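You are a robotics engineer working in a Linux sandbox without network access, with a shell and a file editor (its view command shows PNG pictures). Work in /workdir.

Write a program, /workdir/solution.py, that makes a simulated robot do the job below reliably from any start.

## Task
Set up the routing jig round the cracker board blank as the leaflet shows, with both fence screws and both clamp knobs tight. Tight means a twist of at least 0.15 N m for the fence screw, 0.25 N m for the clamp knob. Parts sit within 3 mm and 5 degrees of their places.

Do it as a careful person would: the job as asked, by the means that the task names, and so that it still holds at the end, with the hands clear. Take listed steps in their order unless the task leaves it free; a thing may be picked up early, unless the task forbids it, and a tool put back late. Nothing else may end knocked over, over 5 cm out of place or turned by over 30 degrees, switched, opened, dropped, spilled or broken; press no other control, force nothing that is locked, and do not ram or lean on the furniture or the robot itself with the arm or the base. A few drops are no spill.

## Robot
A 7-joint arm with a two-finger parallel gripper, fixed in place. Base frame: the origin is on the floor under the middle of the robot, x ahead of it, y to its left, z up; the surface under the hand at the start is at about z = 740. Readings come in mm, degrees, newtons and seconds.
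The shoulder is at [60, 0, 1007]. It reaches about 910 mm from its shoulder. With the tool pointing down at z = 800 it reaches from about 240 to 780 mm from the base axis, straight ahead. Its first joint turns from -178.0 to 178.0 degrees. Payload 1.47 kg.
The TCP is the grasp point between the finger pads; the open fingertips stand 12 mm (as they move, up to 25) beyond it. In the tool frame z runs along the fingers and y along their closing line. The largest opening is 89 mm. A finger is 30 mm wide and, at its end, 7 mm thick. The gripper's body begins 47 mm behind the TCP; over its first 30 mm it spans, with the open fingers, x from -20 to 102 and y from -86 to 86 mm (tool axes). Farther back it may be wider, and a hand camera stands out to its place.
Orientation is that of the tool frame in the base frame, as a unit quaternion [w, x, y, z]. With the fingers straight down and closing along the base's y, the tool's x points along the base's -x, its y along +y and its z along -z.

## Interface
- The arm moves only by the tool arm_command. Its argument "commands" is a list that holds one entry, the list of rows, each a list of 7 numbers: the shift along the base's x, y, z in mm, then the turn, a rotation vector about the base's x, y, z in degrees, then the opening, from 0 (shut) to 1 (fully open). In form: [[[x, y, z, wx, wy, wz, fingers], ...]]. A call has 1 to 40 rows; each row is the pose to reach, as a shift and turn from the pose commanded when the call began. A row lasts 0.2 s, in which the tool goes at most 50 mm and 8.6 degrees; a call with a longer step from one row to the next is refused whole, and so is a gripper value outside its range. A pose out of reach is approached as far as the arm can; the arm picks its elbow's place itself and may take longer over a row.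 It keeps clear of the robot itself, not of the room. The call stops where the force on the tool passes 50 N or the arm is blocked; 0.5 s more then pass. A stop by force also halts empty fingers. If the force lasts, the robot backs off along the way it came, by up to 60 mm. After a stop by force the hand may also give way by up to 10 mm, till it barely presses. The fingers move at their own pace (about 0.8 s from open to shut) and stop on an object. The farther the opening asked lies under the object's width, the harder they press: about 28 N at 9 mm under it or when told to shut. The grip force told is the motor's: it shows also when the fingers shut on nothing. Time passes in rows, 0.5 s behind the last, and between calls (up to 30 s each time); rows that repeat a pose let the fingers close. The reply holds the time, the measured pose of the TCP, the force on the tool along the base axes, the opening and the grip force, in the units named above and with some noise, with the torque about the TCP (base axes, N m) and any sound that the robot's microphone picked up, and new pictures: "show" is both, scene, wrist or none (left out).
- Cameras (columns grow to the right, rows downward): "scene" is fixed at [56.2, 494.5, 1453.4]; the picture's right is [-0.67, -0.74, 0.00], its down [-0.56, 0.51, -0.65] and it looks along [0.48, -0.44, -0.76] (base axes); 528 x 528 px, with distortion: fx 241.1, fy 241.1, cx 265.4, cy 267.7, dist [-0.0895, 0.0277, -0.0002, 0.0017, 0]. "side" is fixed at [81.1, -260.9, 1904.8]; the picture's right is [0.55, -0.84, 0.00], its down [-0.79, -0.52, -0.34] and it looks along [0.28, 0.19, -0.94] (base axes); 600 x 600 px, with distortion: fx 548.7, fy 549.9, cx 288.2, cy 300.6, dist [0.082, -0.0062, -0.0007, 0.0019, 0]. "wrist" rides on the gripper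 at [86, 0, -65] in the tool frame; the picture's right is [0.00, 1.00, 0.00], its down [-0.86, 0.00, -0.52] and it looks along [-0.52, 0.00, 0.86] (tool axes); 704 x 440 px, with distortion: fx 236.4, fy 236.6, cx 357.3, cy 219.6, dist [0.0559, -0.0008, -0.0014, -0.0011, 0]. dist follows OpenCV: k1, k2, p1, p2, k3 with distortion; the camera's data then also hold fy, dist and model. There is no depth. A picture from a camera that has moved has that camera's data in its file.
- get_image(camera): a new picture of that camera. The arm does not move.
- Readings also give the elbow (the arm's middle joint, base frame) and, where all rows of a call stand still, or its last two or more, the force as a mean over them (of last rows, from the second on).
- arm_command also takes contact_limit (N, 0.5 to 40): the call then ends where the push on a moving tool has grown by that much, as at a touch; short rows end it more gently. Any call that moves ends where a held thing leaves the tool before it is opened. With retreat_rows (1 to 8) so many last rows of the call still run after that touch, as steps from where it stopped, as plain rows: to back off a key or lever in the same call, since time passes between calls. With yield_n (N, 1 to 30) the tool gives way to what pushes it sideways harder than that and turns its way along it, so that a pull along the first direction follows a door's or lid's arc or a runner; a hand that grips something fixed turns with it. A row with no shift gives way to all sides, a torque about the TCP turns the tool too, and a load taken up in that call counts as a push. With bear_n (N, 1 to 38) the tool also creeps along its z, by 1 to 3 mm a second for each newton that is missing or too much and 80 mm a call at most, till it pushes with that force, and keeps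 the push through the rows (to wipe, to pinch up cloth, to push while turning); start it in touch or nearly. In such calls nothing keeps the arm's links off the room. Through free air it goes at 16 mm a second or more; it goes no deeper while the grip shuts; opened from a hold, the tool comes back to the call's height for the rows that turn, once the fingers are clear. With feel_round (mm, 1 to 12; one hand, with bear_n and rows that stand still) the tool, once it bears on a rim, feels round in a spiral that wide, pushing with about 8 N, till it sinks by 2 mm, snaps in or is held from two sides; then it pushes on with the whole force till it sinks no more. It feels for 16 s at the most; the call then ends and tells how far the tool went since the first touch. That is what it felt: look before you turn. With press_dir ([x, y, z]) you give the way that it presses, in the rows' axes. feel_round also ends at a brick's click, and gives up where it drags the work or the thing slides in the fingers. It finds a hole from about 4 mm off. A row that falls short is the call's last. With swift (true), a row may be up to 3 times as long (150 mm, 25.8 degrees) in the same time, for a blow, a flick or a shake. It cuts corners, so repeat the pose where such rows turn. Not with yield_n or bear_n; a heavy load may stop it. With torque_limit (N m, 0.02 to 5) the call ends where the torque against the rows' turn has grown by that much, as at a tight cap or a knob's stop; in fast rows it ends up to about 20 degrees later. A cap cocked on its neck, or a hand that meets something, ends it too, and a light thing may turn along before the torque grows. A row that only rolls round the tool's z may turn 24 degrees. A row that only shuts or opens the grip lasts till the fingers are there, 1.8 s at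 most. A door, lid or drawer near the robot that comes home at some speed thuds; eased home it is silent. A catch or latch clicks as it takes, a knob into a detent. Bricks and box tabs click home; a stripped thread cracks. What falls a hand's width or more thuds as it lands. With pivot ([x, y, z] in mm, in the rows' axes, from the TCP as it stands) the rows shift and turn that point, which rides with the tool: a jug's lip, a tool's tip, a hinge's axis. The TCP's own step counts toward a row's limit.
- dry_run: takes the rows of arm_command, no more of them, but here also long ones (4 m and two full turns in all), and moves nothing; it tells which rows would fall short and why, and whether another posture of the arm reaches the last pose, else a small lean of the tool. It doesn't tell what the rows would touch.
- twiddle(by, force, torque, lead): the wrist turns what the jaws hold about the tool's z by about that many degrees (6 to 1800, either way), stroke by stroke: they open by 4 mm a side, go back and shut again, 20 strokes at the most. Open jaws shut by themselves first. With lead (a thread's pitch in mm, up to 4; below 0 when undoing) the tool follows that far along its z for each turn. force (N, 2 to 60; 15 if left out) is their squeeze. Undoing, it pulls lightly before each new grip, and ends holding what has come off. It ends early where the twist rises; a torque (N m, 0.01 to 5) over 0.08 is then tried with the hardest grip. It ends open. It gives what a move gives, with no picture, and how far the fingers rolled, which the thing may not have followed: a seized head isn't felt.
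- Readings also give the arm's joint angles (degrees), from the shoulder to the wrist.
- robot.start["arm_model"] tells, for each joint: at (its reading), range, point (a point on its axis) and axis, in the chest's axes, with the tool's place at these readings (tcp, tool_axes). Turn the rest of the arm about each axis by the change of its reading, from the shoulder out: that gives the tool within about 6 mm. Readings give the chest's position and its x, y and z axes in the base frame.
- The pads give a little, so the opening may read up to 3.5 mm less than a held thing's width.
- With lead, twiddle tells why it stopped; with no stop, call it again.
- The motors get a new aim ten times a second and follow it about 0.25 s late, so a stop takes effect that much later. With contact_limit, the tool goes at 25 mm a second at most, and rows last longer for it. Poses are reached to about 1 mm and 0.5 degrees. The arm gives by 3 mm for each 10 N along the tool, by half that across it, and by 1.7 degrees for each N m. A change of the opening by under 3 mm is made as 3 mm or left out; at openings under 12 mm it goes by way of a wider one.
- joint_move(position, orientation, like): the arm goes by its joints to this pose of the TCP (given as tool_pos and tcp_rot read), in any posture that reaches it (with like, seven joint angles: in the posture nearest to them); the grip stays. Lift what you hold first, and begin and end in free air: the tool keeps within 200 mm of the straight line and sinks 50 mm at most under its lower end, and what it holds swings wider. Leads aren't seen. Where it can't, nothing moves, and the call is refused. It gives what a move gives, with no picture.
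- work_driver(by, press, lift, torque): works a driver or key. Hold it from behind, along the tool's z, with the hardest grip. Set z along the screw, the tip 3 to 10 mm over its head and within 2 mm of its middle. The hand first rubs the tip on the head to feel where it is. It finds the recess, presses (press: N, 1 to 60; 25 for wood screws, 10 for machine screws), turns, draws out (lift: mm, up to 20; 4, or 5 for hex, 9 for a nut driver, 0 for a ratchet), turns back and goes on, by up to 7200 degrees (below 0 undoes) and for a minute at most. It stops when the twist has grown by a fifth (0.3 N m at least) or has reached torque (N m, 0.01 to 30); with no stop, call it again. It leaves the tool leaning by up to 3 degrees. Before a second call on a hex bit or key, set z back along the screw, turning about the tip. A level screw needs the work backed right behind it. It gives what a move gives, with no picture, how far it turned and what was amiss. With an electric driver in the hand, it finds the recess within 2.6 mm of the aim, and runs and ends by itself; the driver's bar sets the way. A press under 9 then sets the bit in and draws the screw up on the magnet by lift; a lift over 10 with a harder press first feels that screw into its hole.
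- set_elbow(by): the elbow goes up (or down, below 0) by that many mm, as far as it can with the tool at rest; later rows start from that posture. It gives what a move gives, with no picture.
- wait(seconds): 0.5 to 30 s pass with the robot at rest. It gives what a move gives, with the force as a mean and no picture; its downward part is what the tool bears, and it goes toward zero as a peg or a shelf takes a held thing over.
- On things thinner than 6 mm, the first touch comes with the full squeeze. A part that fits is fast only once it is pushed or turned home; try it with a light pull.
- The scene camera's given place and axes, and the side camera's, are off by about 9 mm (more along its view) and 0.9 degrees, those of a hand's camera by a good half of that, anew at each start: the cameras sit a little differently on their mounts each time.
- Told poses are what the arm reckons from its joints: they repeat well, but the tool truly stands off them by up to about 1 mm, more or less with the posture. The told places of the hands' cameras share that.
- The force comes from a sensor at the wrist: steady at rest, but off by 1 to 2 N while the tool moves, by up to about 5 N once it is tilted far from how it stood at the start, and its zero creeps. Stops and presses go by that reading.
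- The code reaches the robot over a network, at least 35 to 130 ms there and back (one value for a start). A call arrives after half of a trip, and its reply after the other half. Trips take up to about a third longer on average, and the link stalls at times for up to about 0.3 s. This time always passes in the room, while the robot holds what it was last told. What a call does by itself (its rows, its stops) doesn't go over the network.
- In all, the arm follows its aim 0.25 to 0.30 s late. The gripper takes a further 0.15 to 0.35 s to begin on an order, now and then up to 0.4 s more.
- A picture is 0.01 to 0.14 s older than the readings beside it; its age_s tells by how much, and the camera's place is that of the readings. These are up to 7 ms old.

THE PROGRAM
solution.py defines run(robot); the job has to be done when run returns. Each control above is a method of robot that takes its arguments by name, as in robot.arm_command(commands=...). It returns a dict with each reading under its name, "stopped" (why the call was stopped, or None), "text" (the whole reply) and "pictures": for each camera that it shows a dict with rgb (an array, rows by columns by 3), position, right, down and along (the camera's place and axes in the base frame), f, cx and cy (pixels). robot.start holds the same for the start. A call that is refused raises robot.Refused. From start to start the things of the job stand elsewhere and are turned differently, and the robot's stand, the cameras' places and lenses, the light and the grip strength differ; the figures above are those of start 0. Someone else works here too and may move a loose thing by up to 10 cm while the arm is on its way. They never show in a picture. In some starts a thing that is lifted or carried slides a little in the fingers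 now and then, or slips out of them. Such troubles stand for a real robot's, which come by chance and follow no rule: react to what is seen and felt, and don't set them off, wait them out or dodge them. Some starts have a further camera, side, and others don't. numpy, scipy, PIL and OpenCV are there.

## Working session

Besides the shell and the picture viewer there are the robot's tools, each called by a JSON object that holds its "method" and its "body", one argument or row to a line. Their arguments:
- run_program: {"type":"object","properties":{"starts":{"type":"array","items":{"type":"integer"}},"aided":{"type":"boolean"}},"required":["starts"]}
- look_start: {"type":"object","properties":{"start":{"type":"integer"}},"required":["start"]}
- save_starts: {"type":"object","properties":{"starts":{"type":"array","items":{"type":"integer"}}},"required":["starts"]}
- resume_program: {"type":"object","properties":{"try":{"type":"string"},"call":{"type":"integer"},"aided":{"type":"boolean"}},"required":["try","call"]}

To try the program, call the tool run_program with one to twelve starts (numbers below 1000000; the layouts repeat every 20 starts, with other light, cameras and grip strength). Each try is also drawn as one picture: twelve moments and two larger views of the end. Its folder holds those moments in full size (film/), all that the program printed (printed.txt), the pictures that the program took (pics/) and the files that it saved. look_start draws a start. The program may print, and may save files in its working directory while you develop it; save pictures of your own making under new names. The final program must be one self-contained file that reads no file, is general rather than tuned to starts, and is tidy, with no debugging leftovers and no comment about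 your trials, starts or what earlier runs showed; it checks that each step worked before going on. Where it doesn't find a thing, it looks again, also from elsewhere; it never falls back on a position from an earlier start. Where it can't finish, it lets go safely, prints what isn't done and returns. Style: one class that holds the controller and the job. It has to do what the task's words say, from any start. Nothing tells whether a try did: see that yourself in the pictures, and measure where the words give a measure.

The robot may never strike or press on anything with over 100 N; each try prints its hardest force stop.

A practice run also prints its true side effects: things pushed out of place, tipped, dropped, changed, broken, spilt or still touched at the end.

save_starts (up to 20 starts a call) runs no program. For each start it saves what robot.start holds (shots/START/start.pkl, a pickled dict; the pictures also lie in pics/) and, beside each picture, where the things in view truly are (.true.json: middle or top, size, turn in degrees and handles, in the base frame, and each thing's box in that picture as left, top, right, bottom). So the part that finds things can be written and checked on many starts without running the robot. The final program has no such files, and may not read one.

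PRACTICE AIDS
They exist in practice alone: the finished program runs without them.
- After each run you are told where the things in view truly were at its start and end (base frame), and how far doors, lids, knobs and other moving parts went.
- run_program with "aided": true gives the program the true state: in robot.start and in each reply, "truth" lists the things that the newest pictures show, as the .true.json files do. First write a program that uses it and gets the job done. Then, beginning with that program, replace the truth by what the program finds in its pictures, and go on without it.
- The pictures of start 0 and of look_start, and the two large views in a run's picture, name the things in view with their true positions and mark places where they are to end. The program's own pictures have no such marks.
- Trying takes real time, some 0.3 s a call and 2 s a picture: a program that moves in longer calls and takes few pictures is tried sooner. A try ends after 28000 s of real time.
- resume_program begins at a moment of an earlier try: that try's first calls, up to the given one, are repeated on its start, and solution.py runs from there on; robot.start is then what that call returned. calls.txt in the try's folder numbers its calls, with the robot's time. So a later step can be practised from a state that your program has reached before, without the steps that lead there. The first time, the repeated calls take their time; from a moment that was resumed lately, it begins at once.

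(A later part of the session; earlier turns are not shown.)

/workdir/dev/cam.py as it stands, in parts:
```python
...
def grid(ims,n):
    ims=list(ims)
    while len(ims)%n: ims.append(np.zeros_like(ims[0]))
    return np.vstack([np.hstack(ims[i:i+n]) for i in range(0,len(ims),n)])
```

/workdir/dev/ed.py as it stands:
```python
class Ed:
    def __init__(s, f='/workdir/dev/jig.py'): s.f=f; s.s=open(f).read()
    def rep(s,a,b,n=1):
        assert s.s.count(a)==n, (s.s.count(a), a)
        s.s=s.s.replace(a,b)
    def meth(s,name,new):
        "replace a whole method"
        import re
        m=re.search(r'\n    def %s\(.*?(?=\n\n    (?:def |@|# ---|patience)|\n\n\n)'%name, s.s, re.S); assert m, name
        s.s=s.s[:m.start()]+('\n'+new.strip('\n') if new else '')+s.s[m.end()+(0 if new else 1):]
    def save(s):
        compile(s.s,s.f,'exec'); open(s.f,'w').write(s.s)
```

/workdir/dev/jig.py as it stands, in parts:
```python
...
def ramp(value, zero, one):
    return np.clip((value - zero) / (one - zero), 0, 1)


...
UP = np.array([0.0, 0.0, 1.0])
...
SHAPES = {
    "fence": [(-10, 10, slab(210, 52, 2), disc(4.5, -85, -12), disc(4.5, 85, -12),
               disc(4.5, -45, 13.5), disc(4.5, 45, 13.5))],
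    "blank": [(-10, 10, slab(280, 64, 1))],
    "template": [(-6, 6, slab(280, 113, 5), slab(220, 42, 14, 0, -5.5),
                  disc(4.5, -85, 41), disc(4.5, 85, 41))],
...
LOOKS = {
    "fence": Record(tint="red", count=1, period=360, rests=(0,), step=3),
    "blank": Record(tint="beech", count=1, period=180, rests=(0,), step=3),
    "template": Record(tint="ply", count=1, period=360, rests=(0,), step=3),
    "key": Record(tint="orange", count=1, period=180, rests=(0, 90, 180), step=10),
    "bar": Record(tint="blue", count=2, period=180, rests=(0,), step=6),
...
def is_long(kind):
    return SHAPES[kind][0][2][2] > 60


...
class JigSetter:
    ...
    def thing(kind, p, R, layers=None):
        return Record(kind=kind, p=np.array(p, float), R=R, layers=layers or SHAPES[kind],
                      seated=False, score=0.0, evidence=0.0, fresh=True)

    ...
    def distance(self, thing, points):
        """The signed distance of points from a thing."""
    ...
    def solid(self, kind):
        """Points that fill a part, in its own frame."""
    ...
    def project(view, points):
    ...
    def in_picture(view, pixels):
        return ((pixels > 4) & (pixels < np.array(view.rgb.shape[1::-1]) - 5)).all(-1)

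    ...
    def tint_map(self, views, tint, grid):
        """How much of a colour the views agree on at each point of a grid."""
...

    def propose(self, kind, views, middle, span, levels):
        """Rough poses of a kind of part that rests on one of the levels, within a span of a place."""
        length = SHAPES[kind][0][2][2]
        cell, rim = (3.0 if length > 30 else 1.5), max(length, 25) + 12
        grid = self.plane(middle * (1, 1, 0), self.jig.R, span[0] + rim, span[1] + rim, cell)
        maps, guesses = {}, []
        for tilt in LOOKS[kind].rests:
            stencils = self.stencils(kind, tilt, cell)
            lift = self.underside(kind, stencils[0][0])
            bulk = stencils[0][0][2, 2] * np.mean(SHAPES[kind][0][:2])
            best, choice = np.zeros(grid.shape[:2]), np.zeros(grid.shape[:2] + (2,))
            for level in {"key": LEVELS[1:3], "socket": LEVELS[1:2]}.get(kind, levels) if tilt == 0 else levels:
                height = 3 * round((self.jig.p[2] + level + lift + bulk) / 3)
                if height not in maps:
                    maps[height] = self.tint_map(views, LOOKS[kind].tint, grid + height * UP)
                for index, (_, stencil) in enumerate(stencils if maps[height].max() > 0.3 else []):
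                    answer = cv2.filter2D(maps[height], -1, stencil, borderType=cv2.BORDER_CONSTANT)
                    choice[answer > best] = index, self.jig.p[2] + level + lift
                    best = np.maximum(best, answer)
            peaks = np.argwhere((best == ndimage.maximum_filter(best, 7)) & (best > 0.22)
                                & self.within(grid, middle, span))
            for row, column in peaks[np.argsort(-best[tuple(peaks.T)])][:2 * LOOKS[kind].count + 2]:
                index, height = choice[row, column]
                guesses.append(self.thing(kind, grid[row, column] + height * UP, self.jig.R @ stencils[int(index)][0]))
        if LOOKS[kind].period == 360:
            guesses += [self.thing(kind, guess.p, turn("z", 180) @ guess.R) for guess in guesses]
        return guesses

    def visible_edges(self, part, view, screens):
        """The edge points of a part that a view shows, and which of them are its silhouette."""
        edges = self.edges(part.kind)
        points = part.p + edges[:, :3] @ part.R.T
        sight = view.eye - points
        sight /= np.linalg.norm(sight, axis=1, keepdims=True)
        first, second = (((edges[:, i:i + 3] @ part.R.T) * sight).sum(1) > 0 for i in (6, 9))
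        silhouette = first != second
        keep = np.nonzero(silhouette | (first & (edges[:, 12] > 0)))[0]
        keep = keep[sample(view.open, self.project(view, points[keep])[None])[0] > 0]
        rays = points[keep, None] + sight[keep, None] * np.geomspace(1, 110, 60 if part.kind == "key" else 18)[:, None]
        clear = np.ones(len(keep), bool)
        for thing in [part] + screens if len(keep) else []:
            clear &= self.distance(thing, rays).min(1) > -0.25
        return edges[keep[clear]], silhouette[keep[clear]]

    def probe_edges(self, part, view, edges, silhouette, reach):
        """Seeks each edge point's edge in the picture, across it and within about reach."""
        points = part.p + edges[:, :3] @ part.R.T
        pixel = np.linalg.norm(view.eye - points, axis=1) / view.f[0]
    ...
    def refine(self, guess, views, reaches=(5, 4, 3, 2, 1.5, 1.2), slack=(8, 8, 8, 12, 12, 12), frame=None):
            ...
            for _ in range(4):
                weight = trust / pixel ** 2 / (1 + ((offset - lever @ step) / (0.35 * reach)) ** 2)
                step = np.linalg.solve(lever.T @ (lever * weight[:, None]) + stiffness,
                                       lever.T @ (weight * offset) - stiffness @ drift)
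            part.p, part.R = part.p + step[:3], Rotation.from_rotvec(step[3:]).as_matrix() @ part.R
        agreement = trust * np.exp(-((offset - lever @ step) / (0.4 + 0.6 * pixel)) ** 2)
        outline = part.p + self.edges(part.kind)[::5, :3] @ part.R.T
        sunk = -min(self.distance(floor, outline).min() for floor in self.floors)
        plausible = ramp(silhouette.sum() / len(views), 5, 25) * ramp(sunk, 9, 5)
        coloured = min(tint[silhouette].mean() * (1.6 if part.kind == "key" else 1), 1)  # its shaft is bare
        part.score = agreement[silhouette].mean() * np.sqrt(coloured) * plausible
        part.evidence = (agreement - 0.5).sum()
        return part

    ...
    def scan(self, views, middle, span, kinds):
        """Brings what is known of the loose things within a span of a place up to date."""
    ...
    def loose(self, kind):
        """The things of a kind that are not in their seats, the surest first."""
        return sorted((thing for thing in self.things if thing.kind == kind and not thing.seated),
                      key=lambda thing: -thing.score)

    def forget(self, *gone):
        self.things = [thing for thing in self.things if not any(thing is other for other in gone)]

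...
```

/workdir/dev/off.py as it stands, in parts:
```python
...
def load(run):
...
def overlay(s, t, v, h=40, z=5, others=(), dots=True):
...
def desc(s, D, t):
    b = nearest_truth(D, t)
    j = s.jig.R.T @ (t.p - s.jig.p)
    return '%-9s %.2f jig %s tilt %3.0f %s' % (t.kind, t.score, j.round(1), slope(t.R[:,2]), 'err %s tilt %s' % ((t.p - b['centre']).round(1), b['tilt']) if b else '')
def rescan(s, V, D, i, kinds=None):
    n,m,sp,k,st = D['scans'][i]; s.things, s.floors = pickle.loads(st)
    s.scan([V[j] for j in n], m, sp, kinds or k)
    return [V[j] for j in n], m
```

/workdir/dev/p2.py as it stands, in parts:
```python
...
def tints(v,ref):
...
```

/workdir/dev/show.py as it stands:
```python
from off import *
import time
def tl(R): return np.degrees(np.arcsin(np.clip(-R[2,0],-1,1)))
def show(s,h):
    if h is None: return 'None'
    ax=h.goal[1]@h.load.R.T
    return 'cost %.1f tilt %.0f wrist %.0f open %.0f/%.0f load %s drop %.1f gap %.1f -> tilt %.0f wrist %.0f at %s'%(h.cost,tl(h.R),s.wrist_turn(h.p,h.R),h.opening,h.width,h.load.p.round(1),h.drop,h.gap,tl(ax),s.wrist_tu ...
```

View /tmp/a.png

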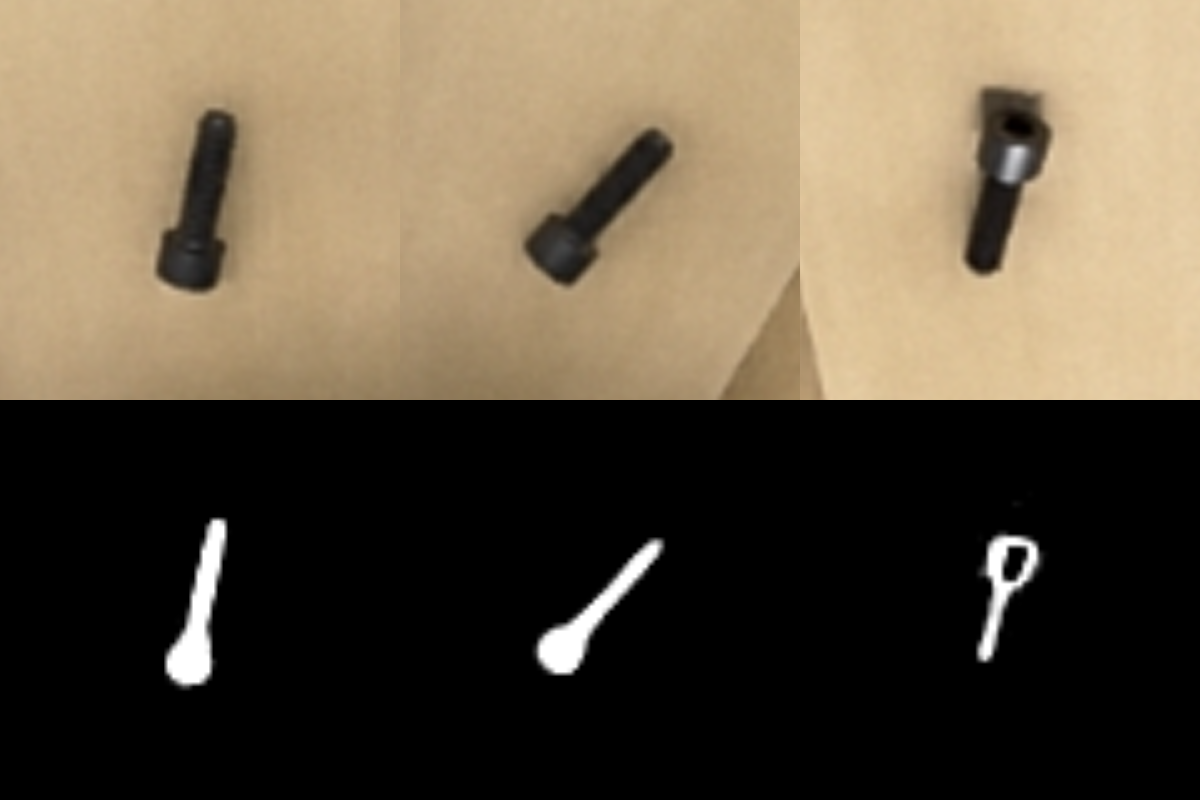

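```bash
cd /workdir; sed -n 1090,1486p dev/jig.py
```

```text
    # ------------------------------------------------------------------ planning a move

    def grips(self, part, to_seat):
        """Where the fingers can close on a part: their line, the width, the points met, the cost."""
        how, layers = HANDLING[part.kind], SHAPES[part.kind]
        period, R = LOOKS[part.kind].period, part.R
        lying = period == 0 and abs(R[2, 2]) < 0.98
        if lying:
            R = R @ turn("z", bearing(R[2]))
        for spin in range(0, 360, {0: 15, 60: 30}.get(period, 180)):
            frame = R @ turn("z", spin)
            if abs(frame[2, 1]) > 0.2:
                continue
            on_lobes = period == 60 and spin % 60 == 0
            columns = (0,) if period == 0 or on_lobes else (-11, 0, 11)
            for index, (bottom, top, outline, *_) in enumerate(layers[:1 + (lying and not to_seat)]):
                heights = np.arange(bottom + 0.5, min(top, bottom + 16) if index else top)
                points = np.array([[(x, 0, z) for z in heights] for x in columns])
                yield (frame[:, 1], 2 * outline[2] if index else how.width + 6 * on_lobes,
                       part.p + how.middle * R[:, 1] + points @ frame.T, 5 * (on_lobes or index))
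        if part.kind == "key" and R[2, 2] < 0.5 and abs(R[2, 0]) < 0.2:
            points = np.array([[(0, y, z) for z in np.arange(-8.5, 9)] for y in (-6, 0, 6)])
            for side in (1, -1):
                yield side * R[:, 0], 2 * layers[0][2][2], part.p + points @ R.T, 0
        if part.kind == "key" and R[2, 2] < -0.7 and not to_seat:
            points = part.p - np.arange(KEY_LENGTH - 18, KEY_LENGTH)[None, :, None] * R[:, 2]
            for spin in range(0, 360, 30):
                across = R @ turn("z", spin)[:, 1]
                if abs(across[2]) < 0.25:
                    yield across, 6, points, 0
        if lying and not to_seat and abs(R[2, 2]) < 0.4:
            for side in (1, -1):
                across = side * R[:, 2] * (1, 1, 0) / np.linalg.norm(R[:2, 2])
                yield across, 2 * layers[0][1] + 1, part.p + np.arange(-3.5, 4)[None, :, None] * UP, 8

    def hold_at(self, part, R, width, points, to_seat):
        """The best place for the tool, turned to R, to grip these points of a part; or None."""
        how, tip, middle = HANDLING[part.kind], self.tip(width), points.mean((0, 1))
        x, z = np.meshgrid(np.arange(-14, 15, 2.0), tip - np.arange(-3, 22, 0.75))
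        offsets = np.c_[x.ravel(), 0 * x.ravel(), z.ravel()]
        inside = (points - middle) @ R + offsets[:, None, None]
        depth = np.minimum(15 - abs(inside[..., 0]), tip - inside[..., 2])
        hold = (ramp(depth, 0, 4) * (inside[..., 2] > tip - 26)).sum(2).mean(1)
        rim = [(x, tip) for x in (-15, -7.5, 0, 7.5, 15)] + [(x, tip - back) for x in (-15, 15) for back in (7, 14)]
        shut, wide = ((middle - offsets @ R.T)[:, None]
                      + np.array([(x, side * y, z) for x, z in rim for side in (1, -1)]) @ R.T
                      for y in (width / 2, width / 2 + 11))
        drop = np.maximum(how.ledge + 1.2 - ((shut - part.p) @ part.R[:, 2]).min(1), 0) * to_seat
        good = (hold > 3.2) & (drop <= how.fall)
        if not good.any():
            return None
        offsets, hold, drop, tips = offsets[good], hold[good], drop[good], np.hstack([shut[good], wide[good]])

        def clearance(things):
            near = [thing for thing in things if self.distance(thing, middle) < width / 2 + 45]
            return np.min([np.full(len(tips), 20.0)] + [self.distance(thing, tips).min(1) for thing in near], 0)

        gap, room = clearance(self.floors), clearance(self.things)
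        costs = 1.5 * np.maximum(min(0.85 * points.shape[1], 17 if to_seat else 9) - hold, 0) + 0.4 * drop
        costs += 0.12 * abs(offsets[:, 0] + 6 * (part.kind == "key")) + 0.3 * np.maximum(3 - gap, 0)
        costs += 0.02 * abs(tip - offsets[:, 2] - (14 if part.kind == "key" else -3))
        costs[(gap < 0.8) | (room < 0.8) | (clearance([part]) < -1.3)] = np.inf
        best = (costs + 0.8 * np.maximum(7 - room, 0)).argmin()
        if np.isinf(costs[best]):
            return None
        p = middle - R @ offsets[best]
        return Record(p=p, R=R, width=width, load=self.thing(part.kind, (part.p - p) @ R, R.T @ part.R),
                      drop=drop[best], gap=gap[best], spare=np.clip(hold[best] - 4, 1.2, 3.5), cost=costs[best])

    def holds(self, part, to_seat):
        """Poses of the tool that grip a part well, each as deep as is useful; the best first."""
        options = []
        for skew in (0, -20, 20) if is_lying(part) and not to_seat else (0,):
            squared = self.thing(part.kind, part.p, turn("z", skew) @ part.R)  # as the closing fingers turn it
            for (across, width, points, cost), tilt in itertools.product(self.grips(squared, to_seat), GRIP_TILTS):
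                R = self.tilted(across, tilt)
                seated = squared.R.T @ R
                if to_seat and (slope(-seated[:, 2]) > 64 or seated[2, 0] < -0.6):
                    continue
                posture = self.inverse(part.p - 20 * R[:, 2], R)
                hold = posture is not None and self.hold_at(squared, R, width, points, to_seat)
                if hold:
                    hold.cost += 2 * ramp(posture[3], 60, 25)  # the elbow is nearly straight
                    hold.cost += cost + abs(tilt) / 12 + abs(skew) / 2 + abs(self.wrist_turn(hold.p, R)) / 120
                    hold.cost += 8 * (part.kind == "key" and seated[2, 0] > -0.1)  # its tip is hidden
                    hold.cost += sum(4 for bad in self.bad_holds
                                     if np.linalg.norm(bad.p - hold.p) < 15 and angle_between(bad.R, R) < 20)
                    options.append(hold)
        return sorted(options, key=lambda option: option.cost)

    def crowding(self, p, R, widths, rise, part=None):
        """The cost of the room round a pose and above it; infinite if the hand cannot go there."""
        if (self.room(p, R, widths[0], self.floors) < 0.2
                or any(self.inverse(p + lift * UP, R) is None for lift in (0, rise))):
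            return np.inf
        room = self.room(p, R, widths[0], self.things)
        for lift in np.linspace(0, rise, 4):
            if room > 0.5:
                room = min(room, self.room(p + lift * UP, R, widths[1], self.things + [part] * (part is not None)))
        return 0.8 * max(7 - room, 0) if room > 0.5 else np.inf

    def setting(self, hold, poses, rise):
        """The cheapest way to bring a held part into one of the poses: cost, place and turn."""
        options = []
        for p, R in poses:
            axes = R @ hold.load.R.T
            if abs(axes[2, 1]) < 0.25:
                wrist = self.wrist_turn(p, axes)
                options.append(((abs(wrist - self.wrist_turn(hold.p, hold.R)) + abs(wrist)) / 120, p, R, axes))
        best = np.inf, None, None
        for cost, p, R, axes in sorted(options, key=lambda option: option[0]):
            if cost < best[0]:
                at = p + hold.drop * UP - axes @ hold.load.p
                cost += self.crowding(at, axes, (hold.width, hold.width + 8), rise)
                best = min(best, (cost, p, R), key=lambda option: option[0])
        return best

    def plan(self, part, poses, to_seat):
        """The cheapest way to take a part and bring it into one of the poses, if any are given; or None."""
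        known, best = self.things, None
        self.forget(part)
        for hold in self.holds(part, to_seat):
            if best is not None and hold.cost > best.cost - 1.5:
                break
            hold.rise = max(self.rise_over(part, hold.p, hold.R, hold.width), 55 * (part.kind == "key"))
            cost, hold.opening = min(
                (self.crowding(hold.p, hold.R, (hold.width, opening), hold.rise, part), opening)
                for opening in hold.width + np.array([16, 11, 7]))
            hold.cost += cost
            if poses and hold.cost < (best.cost if best else np.inf):
                cost, *hold.goal = self.setting(hold, poses, HANDLING[part.kind].travel + 20)
                hold.cost += cost
            if hold.cost < (best.cost if best else np.inf):
                best = hold
        self.things = known
        return best

    def seat_poses(self, kind, seat):
        """The poses in which a part rests in its seat, before any thread is turned."""
        p = self.on_jig(*seat) + (THREADS[kind].sink if kind in THREADS else 0) * UP
        step = LOOKS[kind].period if LOOKS[kind].period >= 180 else 15
        return [(p, self.jig.R @ turn("z", spin)) for spin in range(0, 360, step)]

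    def clearings(self, kind, R):
        """Sets of poses for a part, tilted like R, on free level ground; first near the jig's middle."""
        halves = SHAPES[kind][0][2][2:4] if is_long(kind) else (25, 25)
        patch = self.plane(np.zeros(3), self.jig.R, halves[0] + 10, halves[1] + 10, 10).reshape(-1, 3)
        square = turn("z", bearing(self.jig.R[:, 0]) - bearing(R[:, 0])) @ R
        turns = [turn("z", yaw) @ square for yaw in range(0, 360, 180 if is_long(kind) else 15)]
        places = itertools.product(range(-480, 481, 40), range(-135, 106, 40))
        used = []

        def gaps(things, points):
            return np.min([self.distance(thing, points) for thing in things], 0)

        for (x, y), level in itertools.product(sorted(places, key=lambda xy: np.hypot(*xy)), LEVELS[:3]):
            ground = self.on_jig(x, y, level + 1) + patch
            if (all(np.hypot(x - a, y - b) > 75 for a, b in used)
                    and (abs(gaps(self.floors, ground) - 1) < 0.5).mean() > 0.97
                    and gaps(self.things, ground + 5 * UP).min() > 12):
                used.append((x, y))
                p = self.on_jig(x, y, level + self.underside(kind, R))
                bodies = [p + self.solid(kind)[::11] @ axes.T for axes in turns]
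                yield [(p, axes) for axes, body in zip(turns, bodies)
                       if gaps(self.things, body).min() > 10 and gaps(self.floors, body).min() > -1]

    def stopovers(self, part, seats):
        """Poses on free ground from which a part can be seated: first those that forgive a small turn."""
        known, safe, tight = self.things, [], []
        self.forget(part, *(key for key in self.loose("key") if self.over_base(key.p)))
        for poses in itertools.islice(self.clearings(part.kind, self.at_rest(part)), 16):
            ways = [self.plan(self.thing(part.kind, *pose), seats, True) for pose in poses]
            costs = np.array([way.cost if way else np.inf for way in ways] or [np.inf])
            worst = np.max([costs, np.roll(costs, 1), np.roll(costs, -1)], 0)
            if np.isfinite(worst.min()):
                safe.append([pose for pose, cost in zip(poses, worst) if cost < worst.min() + 3])
            tight += [pose for pose, way in zip(poses, ways) if way]
            if len(safe) == 2:
                break
        self.things = known
        return sum(safe, []), tight

    def open_ground(self, part, R):
        """Poses for a part, tilted like R, on the first few clearings."""
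        known = self.things
        self.forget(part)
        poses = sum(itertools.islice(self.clearings(part.kind, R), 5), [])
        self.things = known
        return poses

    def relay_goals(self, part, seats):
        """Sets of poses to lay a part down in, those first that bring it nearest to being seated."""
        rest = self.at_rest(part)
        if part.R[2, 2] > -0.7:
            yield from self.stopovers(part, seats) if seats else ()
        else:
            spins = [turn("z", spin) for spin in range(0, 360, LOOKS[part.kind].period or 15)]
            for angle in (90, 110 if part.kind == "knob" else 60):
                poses = self.open_ground(part, rest @ tipped(part.kind, angle))
                yield [(p, axes @ spin) for p, axes in poses[::2] for spin in spins]
        yield [(p, axes) for p, axes in self.open_ground(part, rest) if np.linalg.norm(p - part.p) > 60]

    def plan_relay(self, part, seats):
        """A way to lay a part down where, and so that, it is easier to take to its seat; or None."""
        if not self.plan(part, None, False):
            return None
        for poses in filter(None, self.relay_goals(part, seats)):
            for fall in (0, 4, 9):
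                hold = self.plan(part, [(p + fall * UP, axes) for p, axes in poses], False)
                if hold:
                    return hold
        return None

    # ------------------------------------------------------------------ handling

    def has_moved(self, part):
        """Whether a last look from above the grip fails to show the part where it was measured."""
        view, known = self.snap(), self.things
        self.forget(part)
        again = self.refine(part, [view], (3, 2, 1.5, 1.2), (4, 4, 0.3, 1, 1, 3))
        self.things = known
        return again.score < DOUBTFUL or np.linalg.norm(again.p - part.p) > (8 if is_long(part.kind) else 3)

    def lower_onto(self, hold):
        """Lowers the open fingers round a part, just clear of the ground; tells whether they got there."""
        self.feel(hold.p + 5 * UP, hold.R, 4, 4)
        if self.p[2] > hold.p[2] + 7:
            return False
        self.settle(hold.p + 4 * UP, hold.R)
        for force in (3, 5):
            self.feel(hold.p - (hold.gap + 1.5 if hold.gap < NEAR_GROUND else 0) * UP, hold.R, force, 0.7)
            if self.p[2] < hold.p[2] + 1.2:
                if self.reply["stopped"]:
                    self.settle(np.r_[hold.p[:2], self.p[2] + min(hold.gap, 1.5)], hold.R)
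                return True
        return self.p[2] < hold.p[2] + hold.spare

    def take(self, part, hold, check):
        """Grips a part and lifts it; tells whether it is in the hand."""
        above = hold.p + hold.rise * UP
        if not self.fly(above, hold.R):
            return False
        self.grip(hold.opening)
        self.settle(above, hold.R)
        if check and self.has_moved(part):
            return False
        if self.lower_onto(hold):
            astray = ((hold.p - self.p) * (1, 1, hold.gap >= NEAR_GROUND)) @ hold.R * (1, 0, 1)
            self.grip(0)
            if -4.5 < self.width - hold.width < 3 or abs(self.width - HANDLING[part.kind].width + 1.5) < 3:
                self.forget(part)
                self.held, self.gripped = self.thing(part.kind, hold.load.p + astray, hold.load.R), self.width
                if part.kind == "template" and not self.loose("spacers"):
                    self.things.append(self.thing("spacers", part.p, part.R))
            else:
                self.grip(hold.opening)
        self.feel(self.p + hold.rise * UP, hold.R, 25, 5)
        return self.held is not None

    def load_pose(self):
        return self.thing(self.held.kind, self.p + self.R @ self.held.p, self.R @ self.held.R)

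    def tool_for(self, p, R):
        """The pose of the tool that puts the held part at a pose."""
        axes = R @ self.held.R.T
        return p - axes @ self.held.p, axes

    def push(self, rest, depth=0.0):
        """The force on the tool, less that at rest, when it is told to stand deeper by so much."""
        self.follow([(self.p - depth * UP, self.R)] * 3)
        return self.force - rest

    def rings(self, *sizes):
        """Level offsets to try: for each radius and count a ring of them, visited criss-cross."""
        offsets = []
        for radius, count in sizes:
            shares = np.argsort(np.argsort(np.arange(count) * 0.382 % 1)) / count + self.dice.random()
            offsets += [turn("z", 360 * share) @ (radius, 0, 0) for share in shares]
        return offsets

    def travel(self, goal):
        """How far the held part goes from first meeting a seat to resting there."""
        in_fence = self.held.kind == "key" and self.over_base(goal[0])
        return LEVELS[3] if in_fence else HANDLING[self.held.kind].travel

    def insert(self, goal, drop, probes):
        """Feels the held part into its seat, down to where it is let go; tells whether it went in."""
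        travel, dip = self.travel(goal), 9 if self.held.kind == "key" else 4.5
        ring = self.rings((1.2, 6), (2.3, 10), (3.5, 14))
        aim, guided = np.zeros(3), 0
        for probe in range(probes):
            if probe % 6 == 0:
                self.settle(*self.tool_for(goal[0] + (travel + 14) * UP, goal[1]))
                rest = self.push(0)
                p, R = self.tool_for(*goal)
                self.settle(p + aim + (travel + 14) * UP, R)
                self.feel(p + aim + (travel + 4) * UP, R, 3, 2)
            if not self.holding():
                return False
            self.settle(np.r_[(p + aim)[:2], self.p[2] + 3 * bool(self.reply["stopped"] or probe % 6)], R)
            self.feel(p + aim + (travel - dip) * UP, R, 3.5, 0.7)
            push = self.push(rest, 1.2 * bool(self.reply["stopped"]))
            if self.p[2] < p[2] + travel - dip + 1.2:
                return self.sink(p + drop * UP, R, rest)
            side = np.linalg.norm(push[:2])
            guided = guided + 1 if side > max(0.35 * push[2], 1.0) and guided < 2 else 0
            aim = aim + 0.8 * push * (1, 1, 0) / side if guided else ring.pop(0)
            self.follow([(self.p + 3 * UP, R)])
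        return False

    def sink(self, p, R, rest):
        """Lowers a part that has entered its seat, giving way sideways where it binds."""
        for force in (6, 9, 14, 18):
            self.follow([(self.p + 0.2 * self.push(rest, 1.2 * (force > 6)) * (1, 1, 0), self.R)])
            self.feel(np.r_[self.p[:2], p[2] - 0.6], self.R, force, 1.5)
            if self.p[2] < p[2] + (1.5 if force < 9 else 6):
                break
        self.follow([(self.p + self.push(rest) * (0.15, 0.15, 0.2), self.R)])
        return self.holding() and self.p[2] < p[2] + 8

    def let_go(self, drop=0.0):
        """Opens the hand and lifts it clear; the part is then expected under where it was held."""
        part = self.load_pose()
        self.held = None
        self.grip(self.width + 11)
        self.feel(self.p + self.rise_over(part, self.p, self.R, self.width) * UP, self.R, 12, 5)
        part.p, part.score = part.p - drop * UP, SURE
        self.things.append(part)
        return part

    def put_down(self, goal):
        """Lays the held part on level ground; tells whether it came that far."""
        p, R = self.tool_for(*goal)
        if not self.carry(p + 25 * UP, R):
            return False
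        self.feel(p + 6 * UP, R, 3, 3)
        if not self.reply["stopped"]:
            self.feel(p - 12 * UP, R, 3, 0.7)
        self.follow([(self.p + 1.2 * UP, self.R)])
        return True

    def put_aside(self):
        """Frees the hand of a part that did not go in."""
        self.feel(self.p + (HANDLING[self.held.kind].travel + 10) * UP, self.R, 25, 5)
        hold = Record(p=self.p, R=self.R, width=self.width + 2, load=self.held, drop=6)
        for poses in itertools.islice(self.clearings(self.held.kind, self.load_pose().R), 12):
            cost, *goal = self.setting(hold, poses, 30)
            if not self.holding() or (np.isfinite(cost) and self.put_down(goal)):
                return
        self.feel(self.p - 150 * UP, self.R, 3, 3)

    def recover(self, kind):
        """Looks round under the hand for a part that has left it."""
        lost = self.load_pose()
        self.held = None
        below = np.r_[lost.p[:2], self.jig.p[2]]
        self.feel(self.p + 40 * UP, self.R, 12, 5)
        self.things.append(self.thing("lost part", below, lost.R, [(-20, 55, SHAPES[kind][0][2])]))
        views = self.look_at(below, 3, True)
        self.forget(*self.loose("lost part"))
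        self.scan(views, below, (200, 200), [kind])
        return below

    def feels_walls(self):
        """Whether the held part is stopped on both sides, as it is in a hole."""
        p, R, walls = self.p, self.R, 0
        self.settle(p + 3 * UP, R)
        for side in (1, -1):
            self.feel(p + 3 * UP + 7 * side * R[:, 1], R, 2.5, 0.6)
            walls += bool(self.reply["stopped"])
            self.settle(p + 3 * UP, R)
        self.feel(p, R, 4, 1.5)
        return walls == 2

    def bring_to_seat(self, hold):
        """Carries the held part over its seat and feels it in; tells whether it went in."""
        key = self.held.kind == "key"
        for probes in (7, 30, 30) if key else (30,):
            if key:
                self.gauge()
            p, R = self.tool_for(hold.goal[0] + (self.travel(hold.goal) + 14) * UP, hold.goal[1])
            if self.carry(p, R):
                if self.insert(hold.goal, hold.drop, probes) and (not key or self.feels_walls()):
                    return True
                self.feel(np.r_[self.p[:2], p[2] + 8], self.R, 25, 5)
        return False

    def deliver(self, hold, to_seat):
        """Brings the held part to a plan's goal; tells whether it got there, and where to look for it."""
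        done = self.bring_to_seat(hold) if to_seat else self.put_down(hold.goal)
        if not done and self.holding():
            self.put_aside()
        if not self.holding():
            return False, self.recover(self.held.kind)
        return done, self.let_go(hold.drop * done).p

    # ------------------------------------------------------------------ threads
```

```bash
cd /workdir/dev; cp jig.py jig_v7b.py; cat > o58.py <<'EOF'
from show import *
import glob
# chroma of pixels on screws / sockets / bars / fence as a function of lightness
acc={}
for run in ['026_start412','026_start409','026_start400','026_start405','026_start417','026_start419']:
    s,V,D=load(run)
    for k in range(1,min(len(D['scans']),9)):
        n,m,sp,kinds,st=D['scans'][k]
        things,floors=pickle.loads(st); s.things,s.floors=things,floors
        if sp[0]>100: continue
        vs,m=rescan(s,V,D,k)
        for v in vs:
            rgb=v.rgb.astype(np.float32)
            logs=np.log(cv2.GaussianBlur(rgb,(0,0),0.7)+6)
            red,blue=(logs[...,i]-logs[...,1]-c for i,c in zip((0,2),s.cast.tolist()))
            near=lambda r,b,z,o: ramp(np.hypot(red-r,blue-b),z,o)
            def spread(image):
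                small = cv2.resize(image, None, fx=0.25, fy=0.25, interpolation=cv2.INTER_AREA)
                return cv2.resize(cv2.GaussianBlur(small, (0, 0), 7), image.shape[::-1])
            ground=np.maximum(near(-0.18, 0.14, 0.08, 0.04), near(0.05, -0.07, 0.15, 0.09))+1e-3
            light=logs[...,1]-spread(logs[...,1]*ground)/spread(ground)
            for t in s.things:
                if t.kind in('screw','socket','bar','fence','key','peg','knob') and (t.seated or t.score>0.6) and np.linalg.norm(t.p-v.eye)<300:
                    px=s.project(v,t.p+s.solid(t.kind)[::3]@t.R.T).round().astype(int)
                    px=px[s.in_picture(v,px)]
                    px=np.unique(px,axis=0); px=px[v.open[px[:,1],px[:,0]]>0]
                    acc.setdefault(t.kind,[]).append(np.c_[red[px[:,1],px[:,0]],blue[px[:,1],px[:,0]],light[px[:,1],px[:,0]],v.tints['dark'][px[:,1],px[:,0]]/255])
    V.c.clear()
pickle.dump(acc,open('/tmp/acc.pkl','wb'))
for k,a in acc.items():
    a=np.vstack(a); print(k,len(a),'dark mean %.2f'%a[:,3].mean())
    for lo,hi in((-0.6,-0.4),(-0.9,-0.6),(-1.2,-0.9),(-3,-1.2)):
        b=a[(a[:,2]>lo)&(a[:,2]<hi)]
        if len(b)>50: print('   light',lo,hi,'%.2f'%(len(b)/len(a)),'red',np.percentile(b[:,0],[5,25,50,75,95]),'blue',np.percentile(b[:,1],[5,25,50,75,95]),'dark %.2f'%b[:,3].mean())
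EOF
time python o58.py
```

```text
fence 159209 dark mean 0.00
   light -0.6 -0.4 0.50 red [0.5  0.63 0.7  0.73 0.77] blue [-0.15 -0.11 -0.08 -0.03  0.05] dark 0.00
   light -0.9 -0.6 0.16 red [0.41 0.65 0.71 0.74 0.78] blue [-0.22 -0.14 -0.11 -0.07  0.01] dark 0.00
   light -1.2 -0.9 0.05 red [0.51 0.64 0.71 0.76 0.81] blue [-0.27 -0.23 -0.18 -0.11 -0.02] dark 0.00
   light -3 -1.2 0.02 red [0.6  0.73 0.84 1.07 1.35] blue [-0.39 -0.27 -0.22 -0.11  0.06] dark 0.00
key 193762 dark mean 0.00
   light -0.6 -0.4 0.23 red [0.41 0.51 0.59 0.63 0.66] blue [-0.95 -0.81 -0.61 -0.49 -0.25] dark 0.00
   light -0.9 -0.6 0.15 red [0.13 0.48 0.58 0.64 0.67] blue [-0.88 -0.62 -0.44 -0.3  -0.15] dark 0.00
   light -1.2 -0.9 0.08 red [0.08 0.57 0.63 0.66 0.7 ] blue [-0.88 -0.73 -0.58 -0.4  -0.01] dark 0.03
   light -3 -1.2 0.02 red [-0.06  0.06  0.19  0.58  0.69] blue [-0.77 -0.43 -0.18 -0.01  0.1 ] dark 0.10
bar 193256 dark mean 0.01
   light -0.6 -0.4 0.27 red [-0.54 -0.48 -0.44 -0.39 -0.25] blue [0.33 0.68 0.71 0.74 0.77] dark 0.03
   light -0.9 -0.6 0.32 red [-0.54 -0.5  -0.46 -0.41 -0.32] blue [0.44 0.66 0.72 0.74 0.77] dark 0.01
   light -1.2 -0.9 0.06 red [-0.66 -0.58 -0.53 -0.48 -0.39] blue [0.52 0.62 0.66 0.7  0.77] dark 0.00
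   light -3 -1.2 0.01 red [-0.79 -0.68 -0.61 -0.54 -0.44] blue [0.64 0.78 0.85 0.94 1.09] dark 0.00
peg 27616 dark mean 0.01
   light -0.6 -0.4 0.35 red [-0.07  0.04  0.09  0.15  0.3 ] blue [-0.89 -0.72 -0.62 -0.47 -0.12] dark 0.01
   light -0.9 -0.6 0.23 red [-0.04  0.05  0.12  0.16  0.3 ] blue [-0.95 -0.75 -0.65 -0.56 -0.21] dark 0.00
   light -1.2 -0.9 0.00 red [0.   0.25 0.31 0.33 0.38] blue [-1.17 -1.07 -0.88 -0.55 -0.28] dark 0.01
screw 20775 dark mean 0.75
   light -0.6 -0.4 0.09 red [-0.19 -0.16 -0.13  0.03  0.72] blue [-0.13  0.06  0.15  0.24  0.26] dark 0.57
   light -0.9 -0.6 0.18 red [-0.19 -0.16 -0.13 -0.1   0.41] blue [-0.02  0.14  0.17  0.24  0.26] dark 0.87
   light -1.2 -0.9 0.23 red [-0.19 -0.16 -0.13 -0.09  0.04] blue [0.   0.14 0.17 0.21 0.25] dark 0.89
   light -3 -1.2 0.37 red [-0.17 -0.15 -0.12 -0.09  0.12] blue [0.01 0.16 0.2  0.23 0.26] dark 0.90
socket 140149 dark mean 0.02
   light -0.6 -0.4 0.15 red [-0.11  0.11  0.14  0.15  0.17] blue [-0.29 -0.23 -0.19 -0.14  0.06] dark 0.05
   light -0.9 -0.6 0.19 red [-0.06  0.09  0.12  0.15  0.18] blue [-0.36 -0.31 -0.28 -0.19 -0.  ] dark 0.03
   light -1.2 -0.9 0.18 red [0.01 0.1  0.13 0.16 0.2 ] blue [-0.42 -0.34 -0.3  -0.26 -0.12] dark 0.01
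   light -3 -1.2 0.10 red [0.07 0.14 0.18 0.22 0.29] blue [-0.59 -0.45 -0.36 -0.3  -0.16] dark 0.00
knob 265610 dark mean 0.93
   light -0.6 -0.4 0.08 red [-0.17 -0.12 -0.11 -0.1  -0.07] blue [0.12 0.21 0.23 0.23 0.24] dark 0.81
   light -0.9 -0.6 0.34 red [-0.15 -0.11 -0.1  -0.09 -0.07] blue [0.13 0.21 0.22 0.23 0.24] dark 0.99
   light -1.2 -0.9 0.35 red [-0.16 -0.11 -0.1  -0.08 -0.06] blue [0.11 0.18 0.21 0.22 0.23] dark 0.99
   light -3 -1.2 0.19 red [-0.18 -0.14 -0.11 -0.08  0.  ] blue [0.06 0.11 0.14 0.19 0.24] dark 0.94
real	1m53.325s
user	1m53.073s
sys	0m0.315s
```

```bash
cd /workdir/dev; cat > e1.py <<'EOF'
from ed import Ed
e=Ed()
e.rep('''    def propose(self, kind, views, middle, span, levels):
''','''    def patches(self, kind, views, grid, cell):
        """The map of a part's colour on a grid, less the areas that are much too large for the part."""
        tint = self.tint_map(views, LOOKS[kind].tint, grid)
        side = int(4 * SHAPES[kind][0][2][3] / cell)
        return tint if is_long(kind) else cv2.morphologyEx(tint, cv2.MORPH_TOPHAT, np.ones((side, side)))

    def footing(self, grid, level):
        """Where on a grid something is known that a part could rest on at a level."""
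        points = grid[::4, ::4] + (self.jig.p[2] + level + 5) * UP
        gaps = np.min([self.distance(thing, points) for thing in self.floors + self.things], 0)
        return cv2.resize(np.float32(gaps < 18), grid.shape[1::-1])

    def propose(self, kind, views, middle, span, levels):
''')
e.rep('''                    maps[height] = self.tint_map(views, LOOKS[kind].tint, grid + height * UP)
                for index, (_, stencil) in enumerate(stencils if maps[height].max() > 0.3 else []):
                    answer = cv2.filter2D(maps[height], -1, stencil, borderType=cv2.BORDER_CONSTANT)
''','''                    maps[height] = self.patches(kind, views, grid + height * UP, cell)
                for index, (_, stencil) in enumerate(stencils if maps[height].max() > 0.3 else []):
                    answer = cv2.filter2D(maps[height], -1, stencil, borderType=cv2.BORDER_CONSTANT) * footings[level]
''')
e.rep('''        maps, guesses = {}, []
''','''        maps, guesses, footings = {}, [], {level: self.footing(grid, level) for level in levels}
''')
e.rep('''        """The edge points of a part that a view shows, and which of them are its silhouette."""
''','''        """The edge points of a part that a view shows clear of others of its colour, and which are its silhouette."""
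''')
e.rep('''            clear &= self.distance(thing, rays).min(1) > -0.25
''','''            clear &= self.distance(thing, rays).min(1) > -0.25
            if thing is not part and thing.kind in LOOKS and LOOKS[thing.kind].tint == LOOKS[part.kind].tint:
                reach = (thing.p - points[keep]) * sight[keep]
                lines = points[keep, None] + sight[keep, None] * (reach.sum(1)[:, None] + np.arange(-24, 25, 3))[..., None]
                clear &= self.distance(thing, lines).min(1) > 2
''')
e.rep('''        plausible = ramp(silhouette.sum() / len(views), 5, 25) * ramp(sunk, 9, 5)
''','''        afloat = min(self.distance(thing, outline).min() for thing in self.floors + screens)
        plausible = ramp(silhouette.sum() / len(views), 5, 25) * ramp(sunk, 9, 5) * ramp(afloat, 22, 15)
''')
e.save()
EOF
python e1.py; grep -n "self.refine(" jig.py | cut -c1-170; cat > o59.py <<'EOF'
from show import *
for run,ks in (('026_start412',(3,5,7,8,10,12,14,16,20,22,26,30,33)),('026_start409',(0,2,4,5,6,8,10,12,14,15,16,20,22,24,26,27))):
    s,V,D=load(run)
    for k in ks:
        t0=time.time()
        n,m,sp,kinds,st=D['scans'][k]; s.things,s.floors=pickle.loads(st)
        s.forget(*s.loose('screw'))
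        s.scan([V[j] for j in n],m,sp,kinds if k==0 else [x for x in kinds if x in('screw','knob')])
        print(k,sp,'%.0fs'%(time.time()-t0),' | '.join(desc(s,D,t) for t in s.loose('screw')).replace('screw     ',''))
        if k: V.c.clear()
EOF
time python o59.py
```

```text
952:        flipped = self.refine(self.thing(fit.kind, middle, fit.R @ DOWNWARD), views)
957:        free = self.right_way_up(self.refine(guess, views), views)
958:        others = [self.refine(other, views) for other in self.second_guesses(free, views)]
966:        rested = self.refine(self.thing(free.kind, free.p + level * rise * UP, R), views, (2, 1.5, 1.2),
1326:        again = self.refine(part, [view], (3, 2, 1.5, 1.2), (4, 4, 0.3, 1, 1, 3))
1688:        fits = [self.refine(guess, views, (3, 2, 1.5, 1.2), (3, 3, 5, 4, 4, 8)) for guess in guesses]
3 (200, 200) 1s 0.62 jig [  1.4 -51.1   5.6] tilt  83 err [-0.6 -0.2  0.1] tilt 83 | 0.35 jig [-146.1 -238.3  -14.4] tilt  83 err [-187.7  147.2  -19.9] tilt 83
5 (160, 160) 1s 
7 (70, 70) 2s 
8 (160, 160) 1s 
10 (160, 160) 1s 0.59 jig [347.5  64.7  24.8] tilt 114 err [103.3 147.8  30.3] tilt 83
12 (160, 160) 1s 0.62 jig [495.9  21.8  24.2] tilt 131 err [60.4 -0.7 29.7] tilt 83
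14 (160, 160) 1s 0.55 jig [350.2  74.3  -7.1] tilt  70 err [112.9 145.   -1.6] tilt 83
16 (160, 160) 1s 0.39 jig [359.3  91.   -8.9] tilt  83 err [129.7 136.   -3.4] tilt 83
20 (160, 160) 1s 
22 (160, 160) 1s 
26 (160, 160) 1s 
30 (160, 160) 1s 0.29 jig [490.6 -66.7   7. ] tilt  30 err [-28.    4.7  12.5] tilt 83
33 (600, 270) 11s 0.47 jig [-326.2  201.5   -5.4] tilt  83 err [144.  371.5 -16.9] tilt 0
0 (600, 250) 39s 0.63 jig [512.8 -16.3  -5.4] tilt  83 err [1.5 1.2 0.7] tilt 83 | 0.43 jig [-315.    77.9    3.3] tilt  99 err [-176.1  206.5   -7.6] tilt 0
2 (70, 70) 2s 0.74 jig [512.5 -17.1  -5.4] tilt  83 err [0.7 0.8 0.7] tilt 83
4 (70, 70) 2s 
5 (70, 70) 2s 
6 (160, 160) 1s 0.48 jig [455.8  48.1  17.5] tilt  83 err [-21.4  -9.   23.6] tilt 83
8 (160, 160) 1s 
10 (160, 160) 1s 0.56 jig [ 472.6 -234.9   -3.1] tilt  26 err [-181.3 -125.3    2.9] tilt 83
12 (160, 160) 1s 0.54 jig [338.5 -92.7  25.6] tilt  83 err [-175.9   70.1   31.7] tilt 83
14 (160, 160) 1s 0.57 jig [464.   68.5  -5.4] tilt  83 err [-1.2 -0.3  0.7] tilt 83
15 (70, 70) 2s 0.58 jig [385.6 -98.5  -2.9] tilt 108 err [-146.6   32.8    3.2] tilt 83
16 (70, 70) 2s 
20 (160, 160) 1s 0.36 jig [303.9 -63.   -5.4] tilt  83 err [-207.4   19.7    0.7] tilt 83
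22 (160, 160) 1s 0.45 jig [321.2 -98.5  -8.8] tilt  74 err [-192.2   78.3   -2.7] tilt 83
24 (160, 160) 1s 0.63 jig [457.7  42.5  14.7] tilt  96 err [-24.1 -14.3  20.8] tilt 83
26 (160, 160) 1s 0.70 jig [464.6  70.8  -5.4] tilt  83 err [0.8 0.9 0.7] tilt 83
27 (70, 70) 1s 0.80 jig [464.6  70.8  -5.4] tilt  83 err [0.9 0.9 0.7] tilt 83
real	1m22.769s
user	1m22.812s
sys	0m1.255s
```

```bash
cd /workdir/dev; cat > o60.py <<'EOF'
from show import *
rows=[]
for run,ks in (('026_start412',(10,12,14)),('026_start409',(10,12,15))):
    s,V,D=load(run)
    for k in ks:
        n,m,sp,kinds,st=D['scans'][k]; s.things,s.floors=pickle.loads(st)
        s.forget(*s.loose('screw')); vs=[V[j] for j in n]
        s.scan(vs,m,sp,['screw'])
        t=s.loose('screw')[0]
        others=[x for x in s.things+s.floors if x is not t and s.distance(x,t.p)<76]
        print(k,desc(s,D,t),[(int(s.visible_edges(t,v,others)[1].sum()),int(np.linalg.norm(v.eye-t.p))) for v in vs],[x.kind for x in others])
        rows.append(np.hstack([overlay(s,t,v,25,5,others) for v in vs]))
cv2.imwrite('/tmp/a.png',np.hstack([np.vstack(rows[:3]),np.vstack(rows[3:])])[...,::-1])
EOF
time python o60.py
```

```text
10 screw     0.59 jig [347.5  64.7  24.8] tilt 114 err [103.3 147.8  30.3] tilt 83 [(0, 308), (105, 258), (0, 177)] ['bar', 'bar', 'post', 'table', 'board']
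12 screw     0.62 jig [495.9  21.8  24.2] tilt 131 err [60.4 -0.7 29.7] tilt 83 [(108, 265), (0, 278), (0, 176)] ['key', 'key holder', 'table', 'board']
14 screw     0.55 jig [350.2  74.3  -7.1] tilt  70 err [112.9 145.   -1.6] tilt 83 [(0, 321), (72, 310), (0, 230)] ['bar', 'bar', 'post', 'table', 'board']
10 screw     0.56 jig [ 472.6 -234.9   -3.1] tilt  26 err [-181.3 -125.3    2.9] tilt 83 [(0, 310), (73, 221), (0, 198)] ['socket', 'socket', 'table', 'board']
12 screw     0.54 jig [338.5 -92.7  25.6] tilt  83 err [-175.9   70.1   31.7] tilt 83 [(94, 298), (0, 312), (0, 220)] ['knob', 'post', 'post', 'peg', 'socket', 'socket', 'socket', 'table', 'board']
15 screw     0.48 jig [ 397.8 -111.9   -5.4] tilt  83 err [-147.4   14.7    0.7] tilt 83 [(63, 200), (16, 203), (21, 203)] ['peg', 'socket', 'knob', 'post', 'peg', 'socket', 'socket', 'socket', 'table', 'board']
real	0m6.379s
user	0m6.486s
sys	0m0.083s
```

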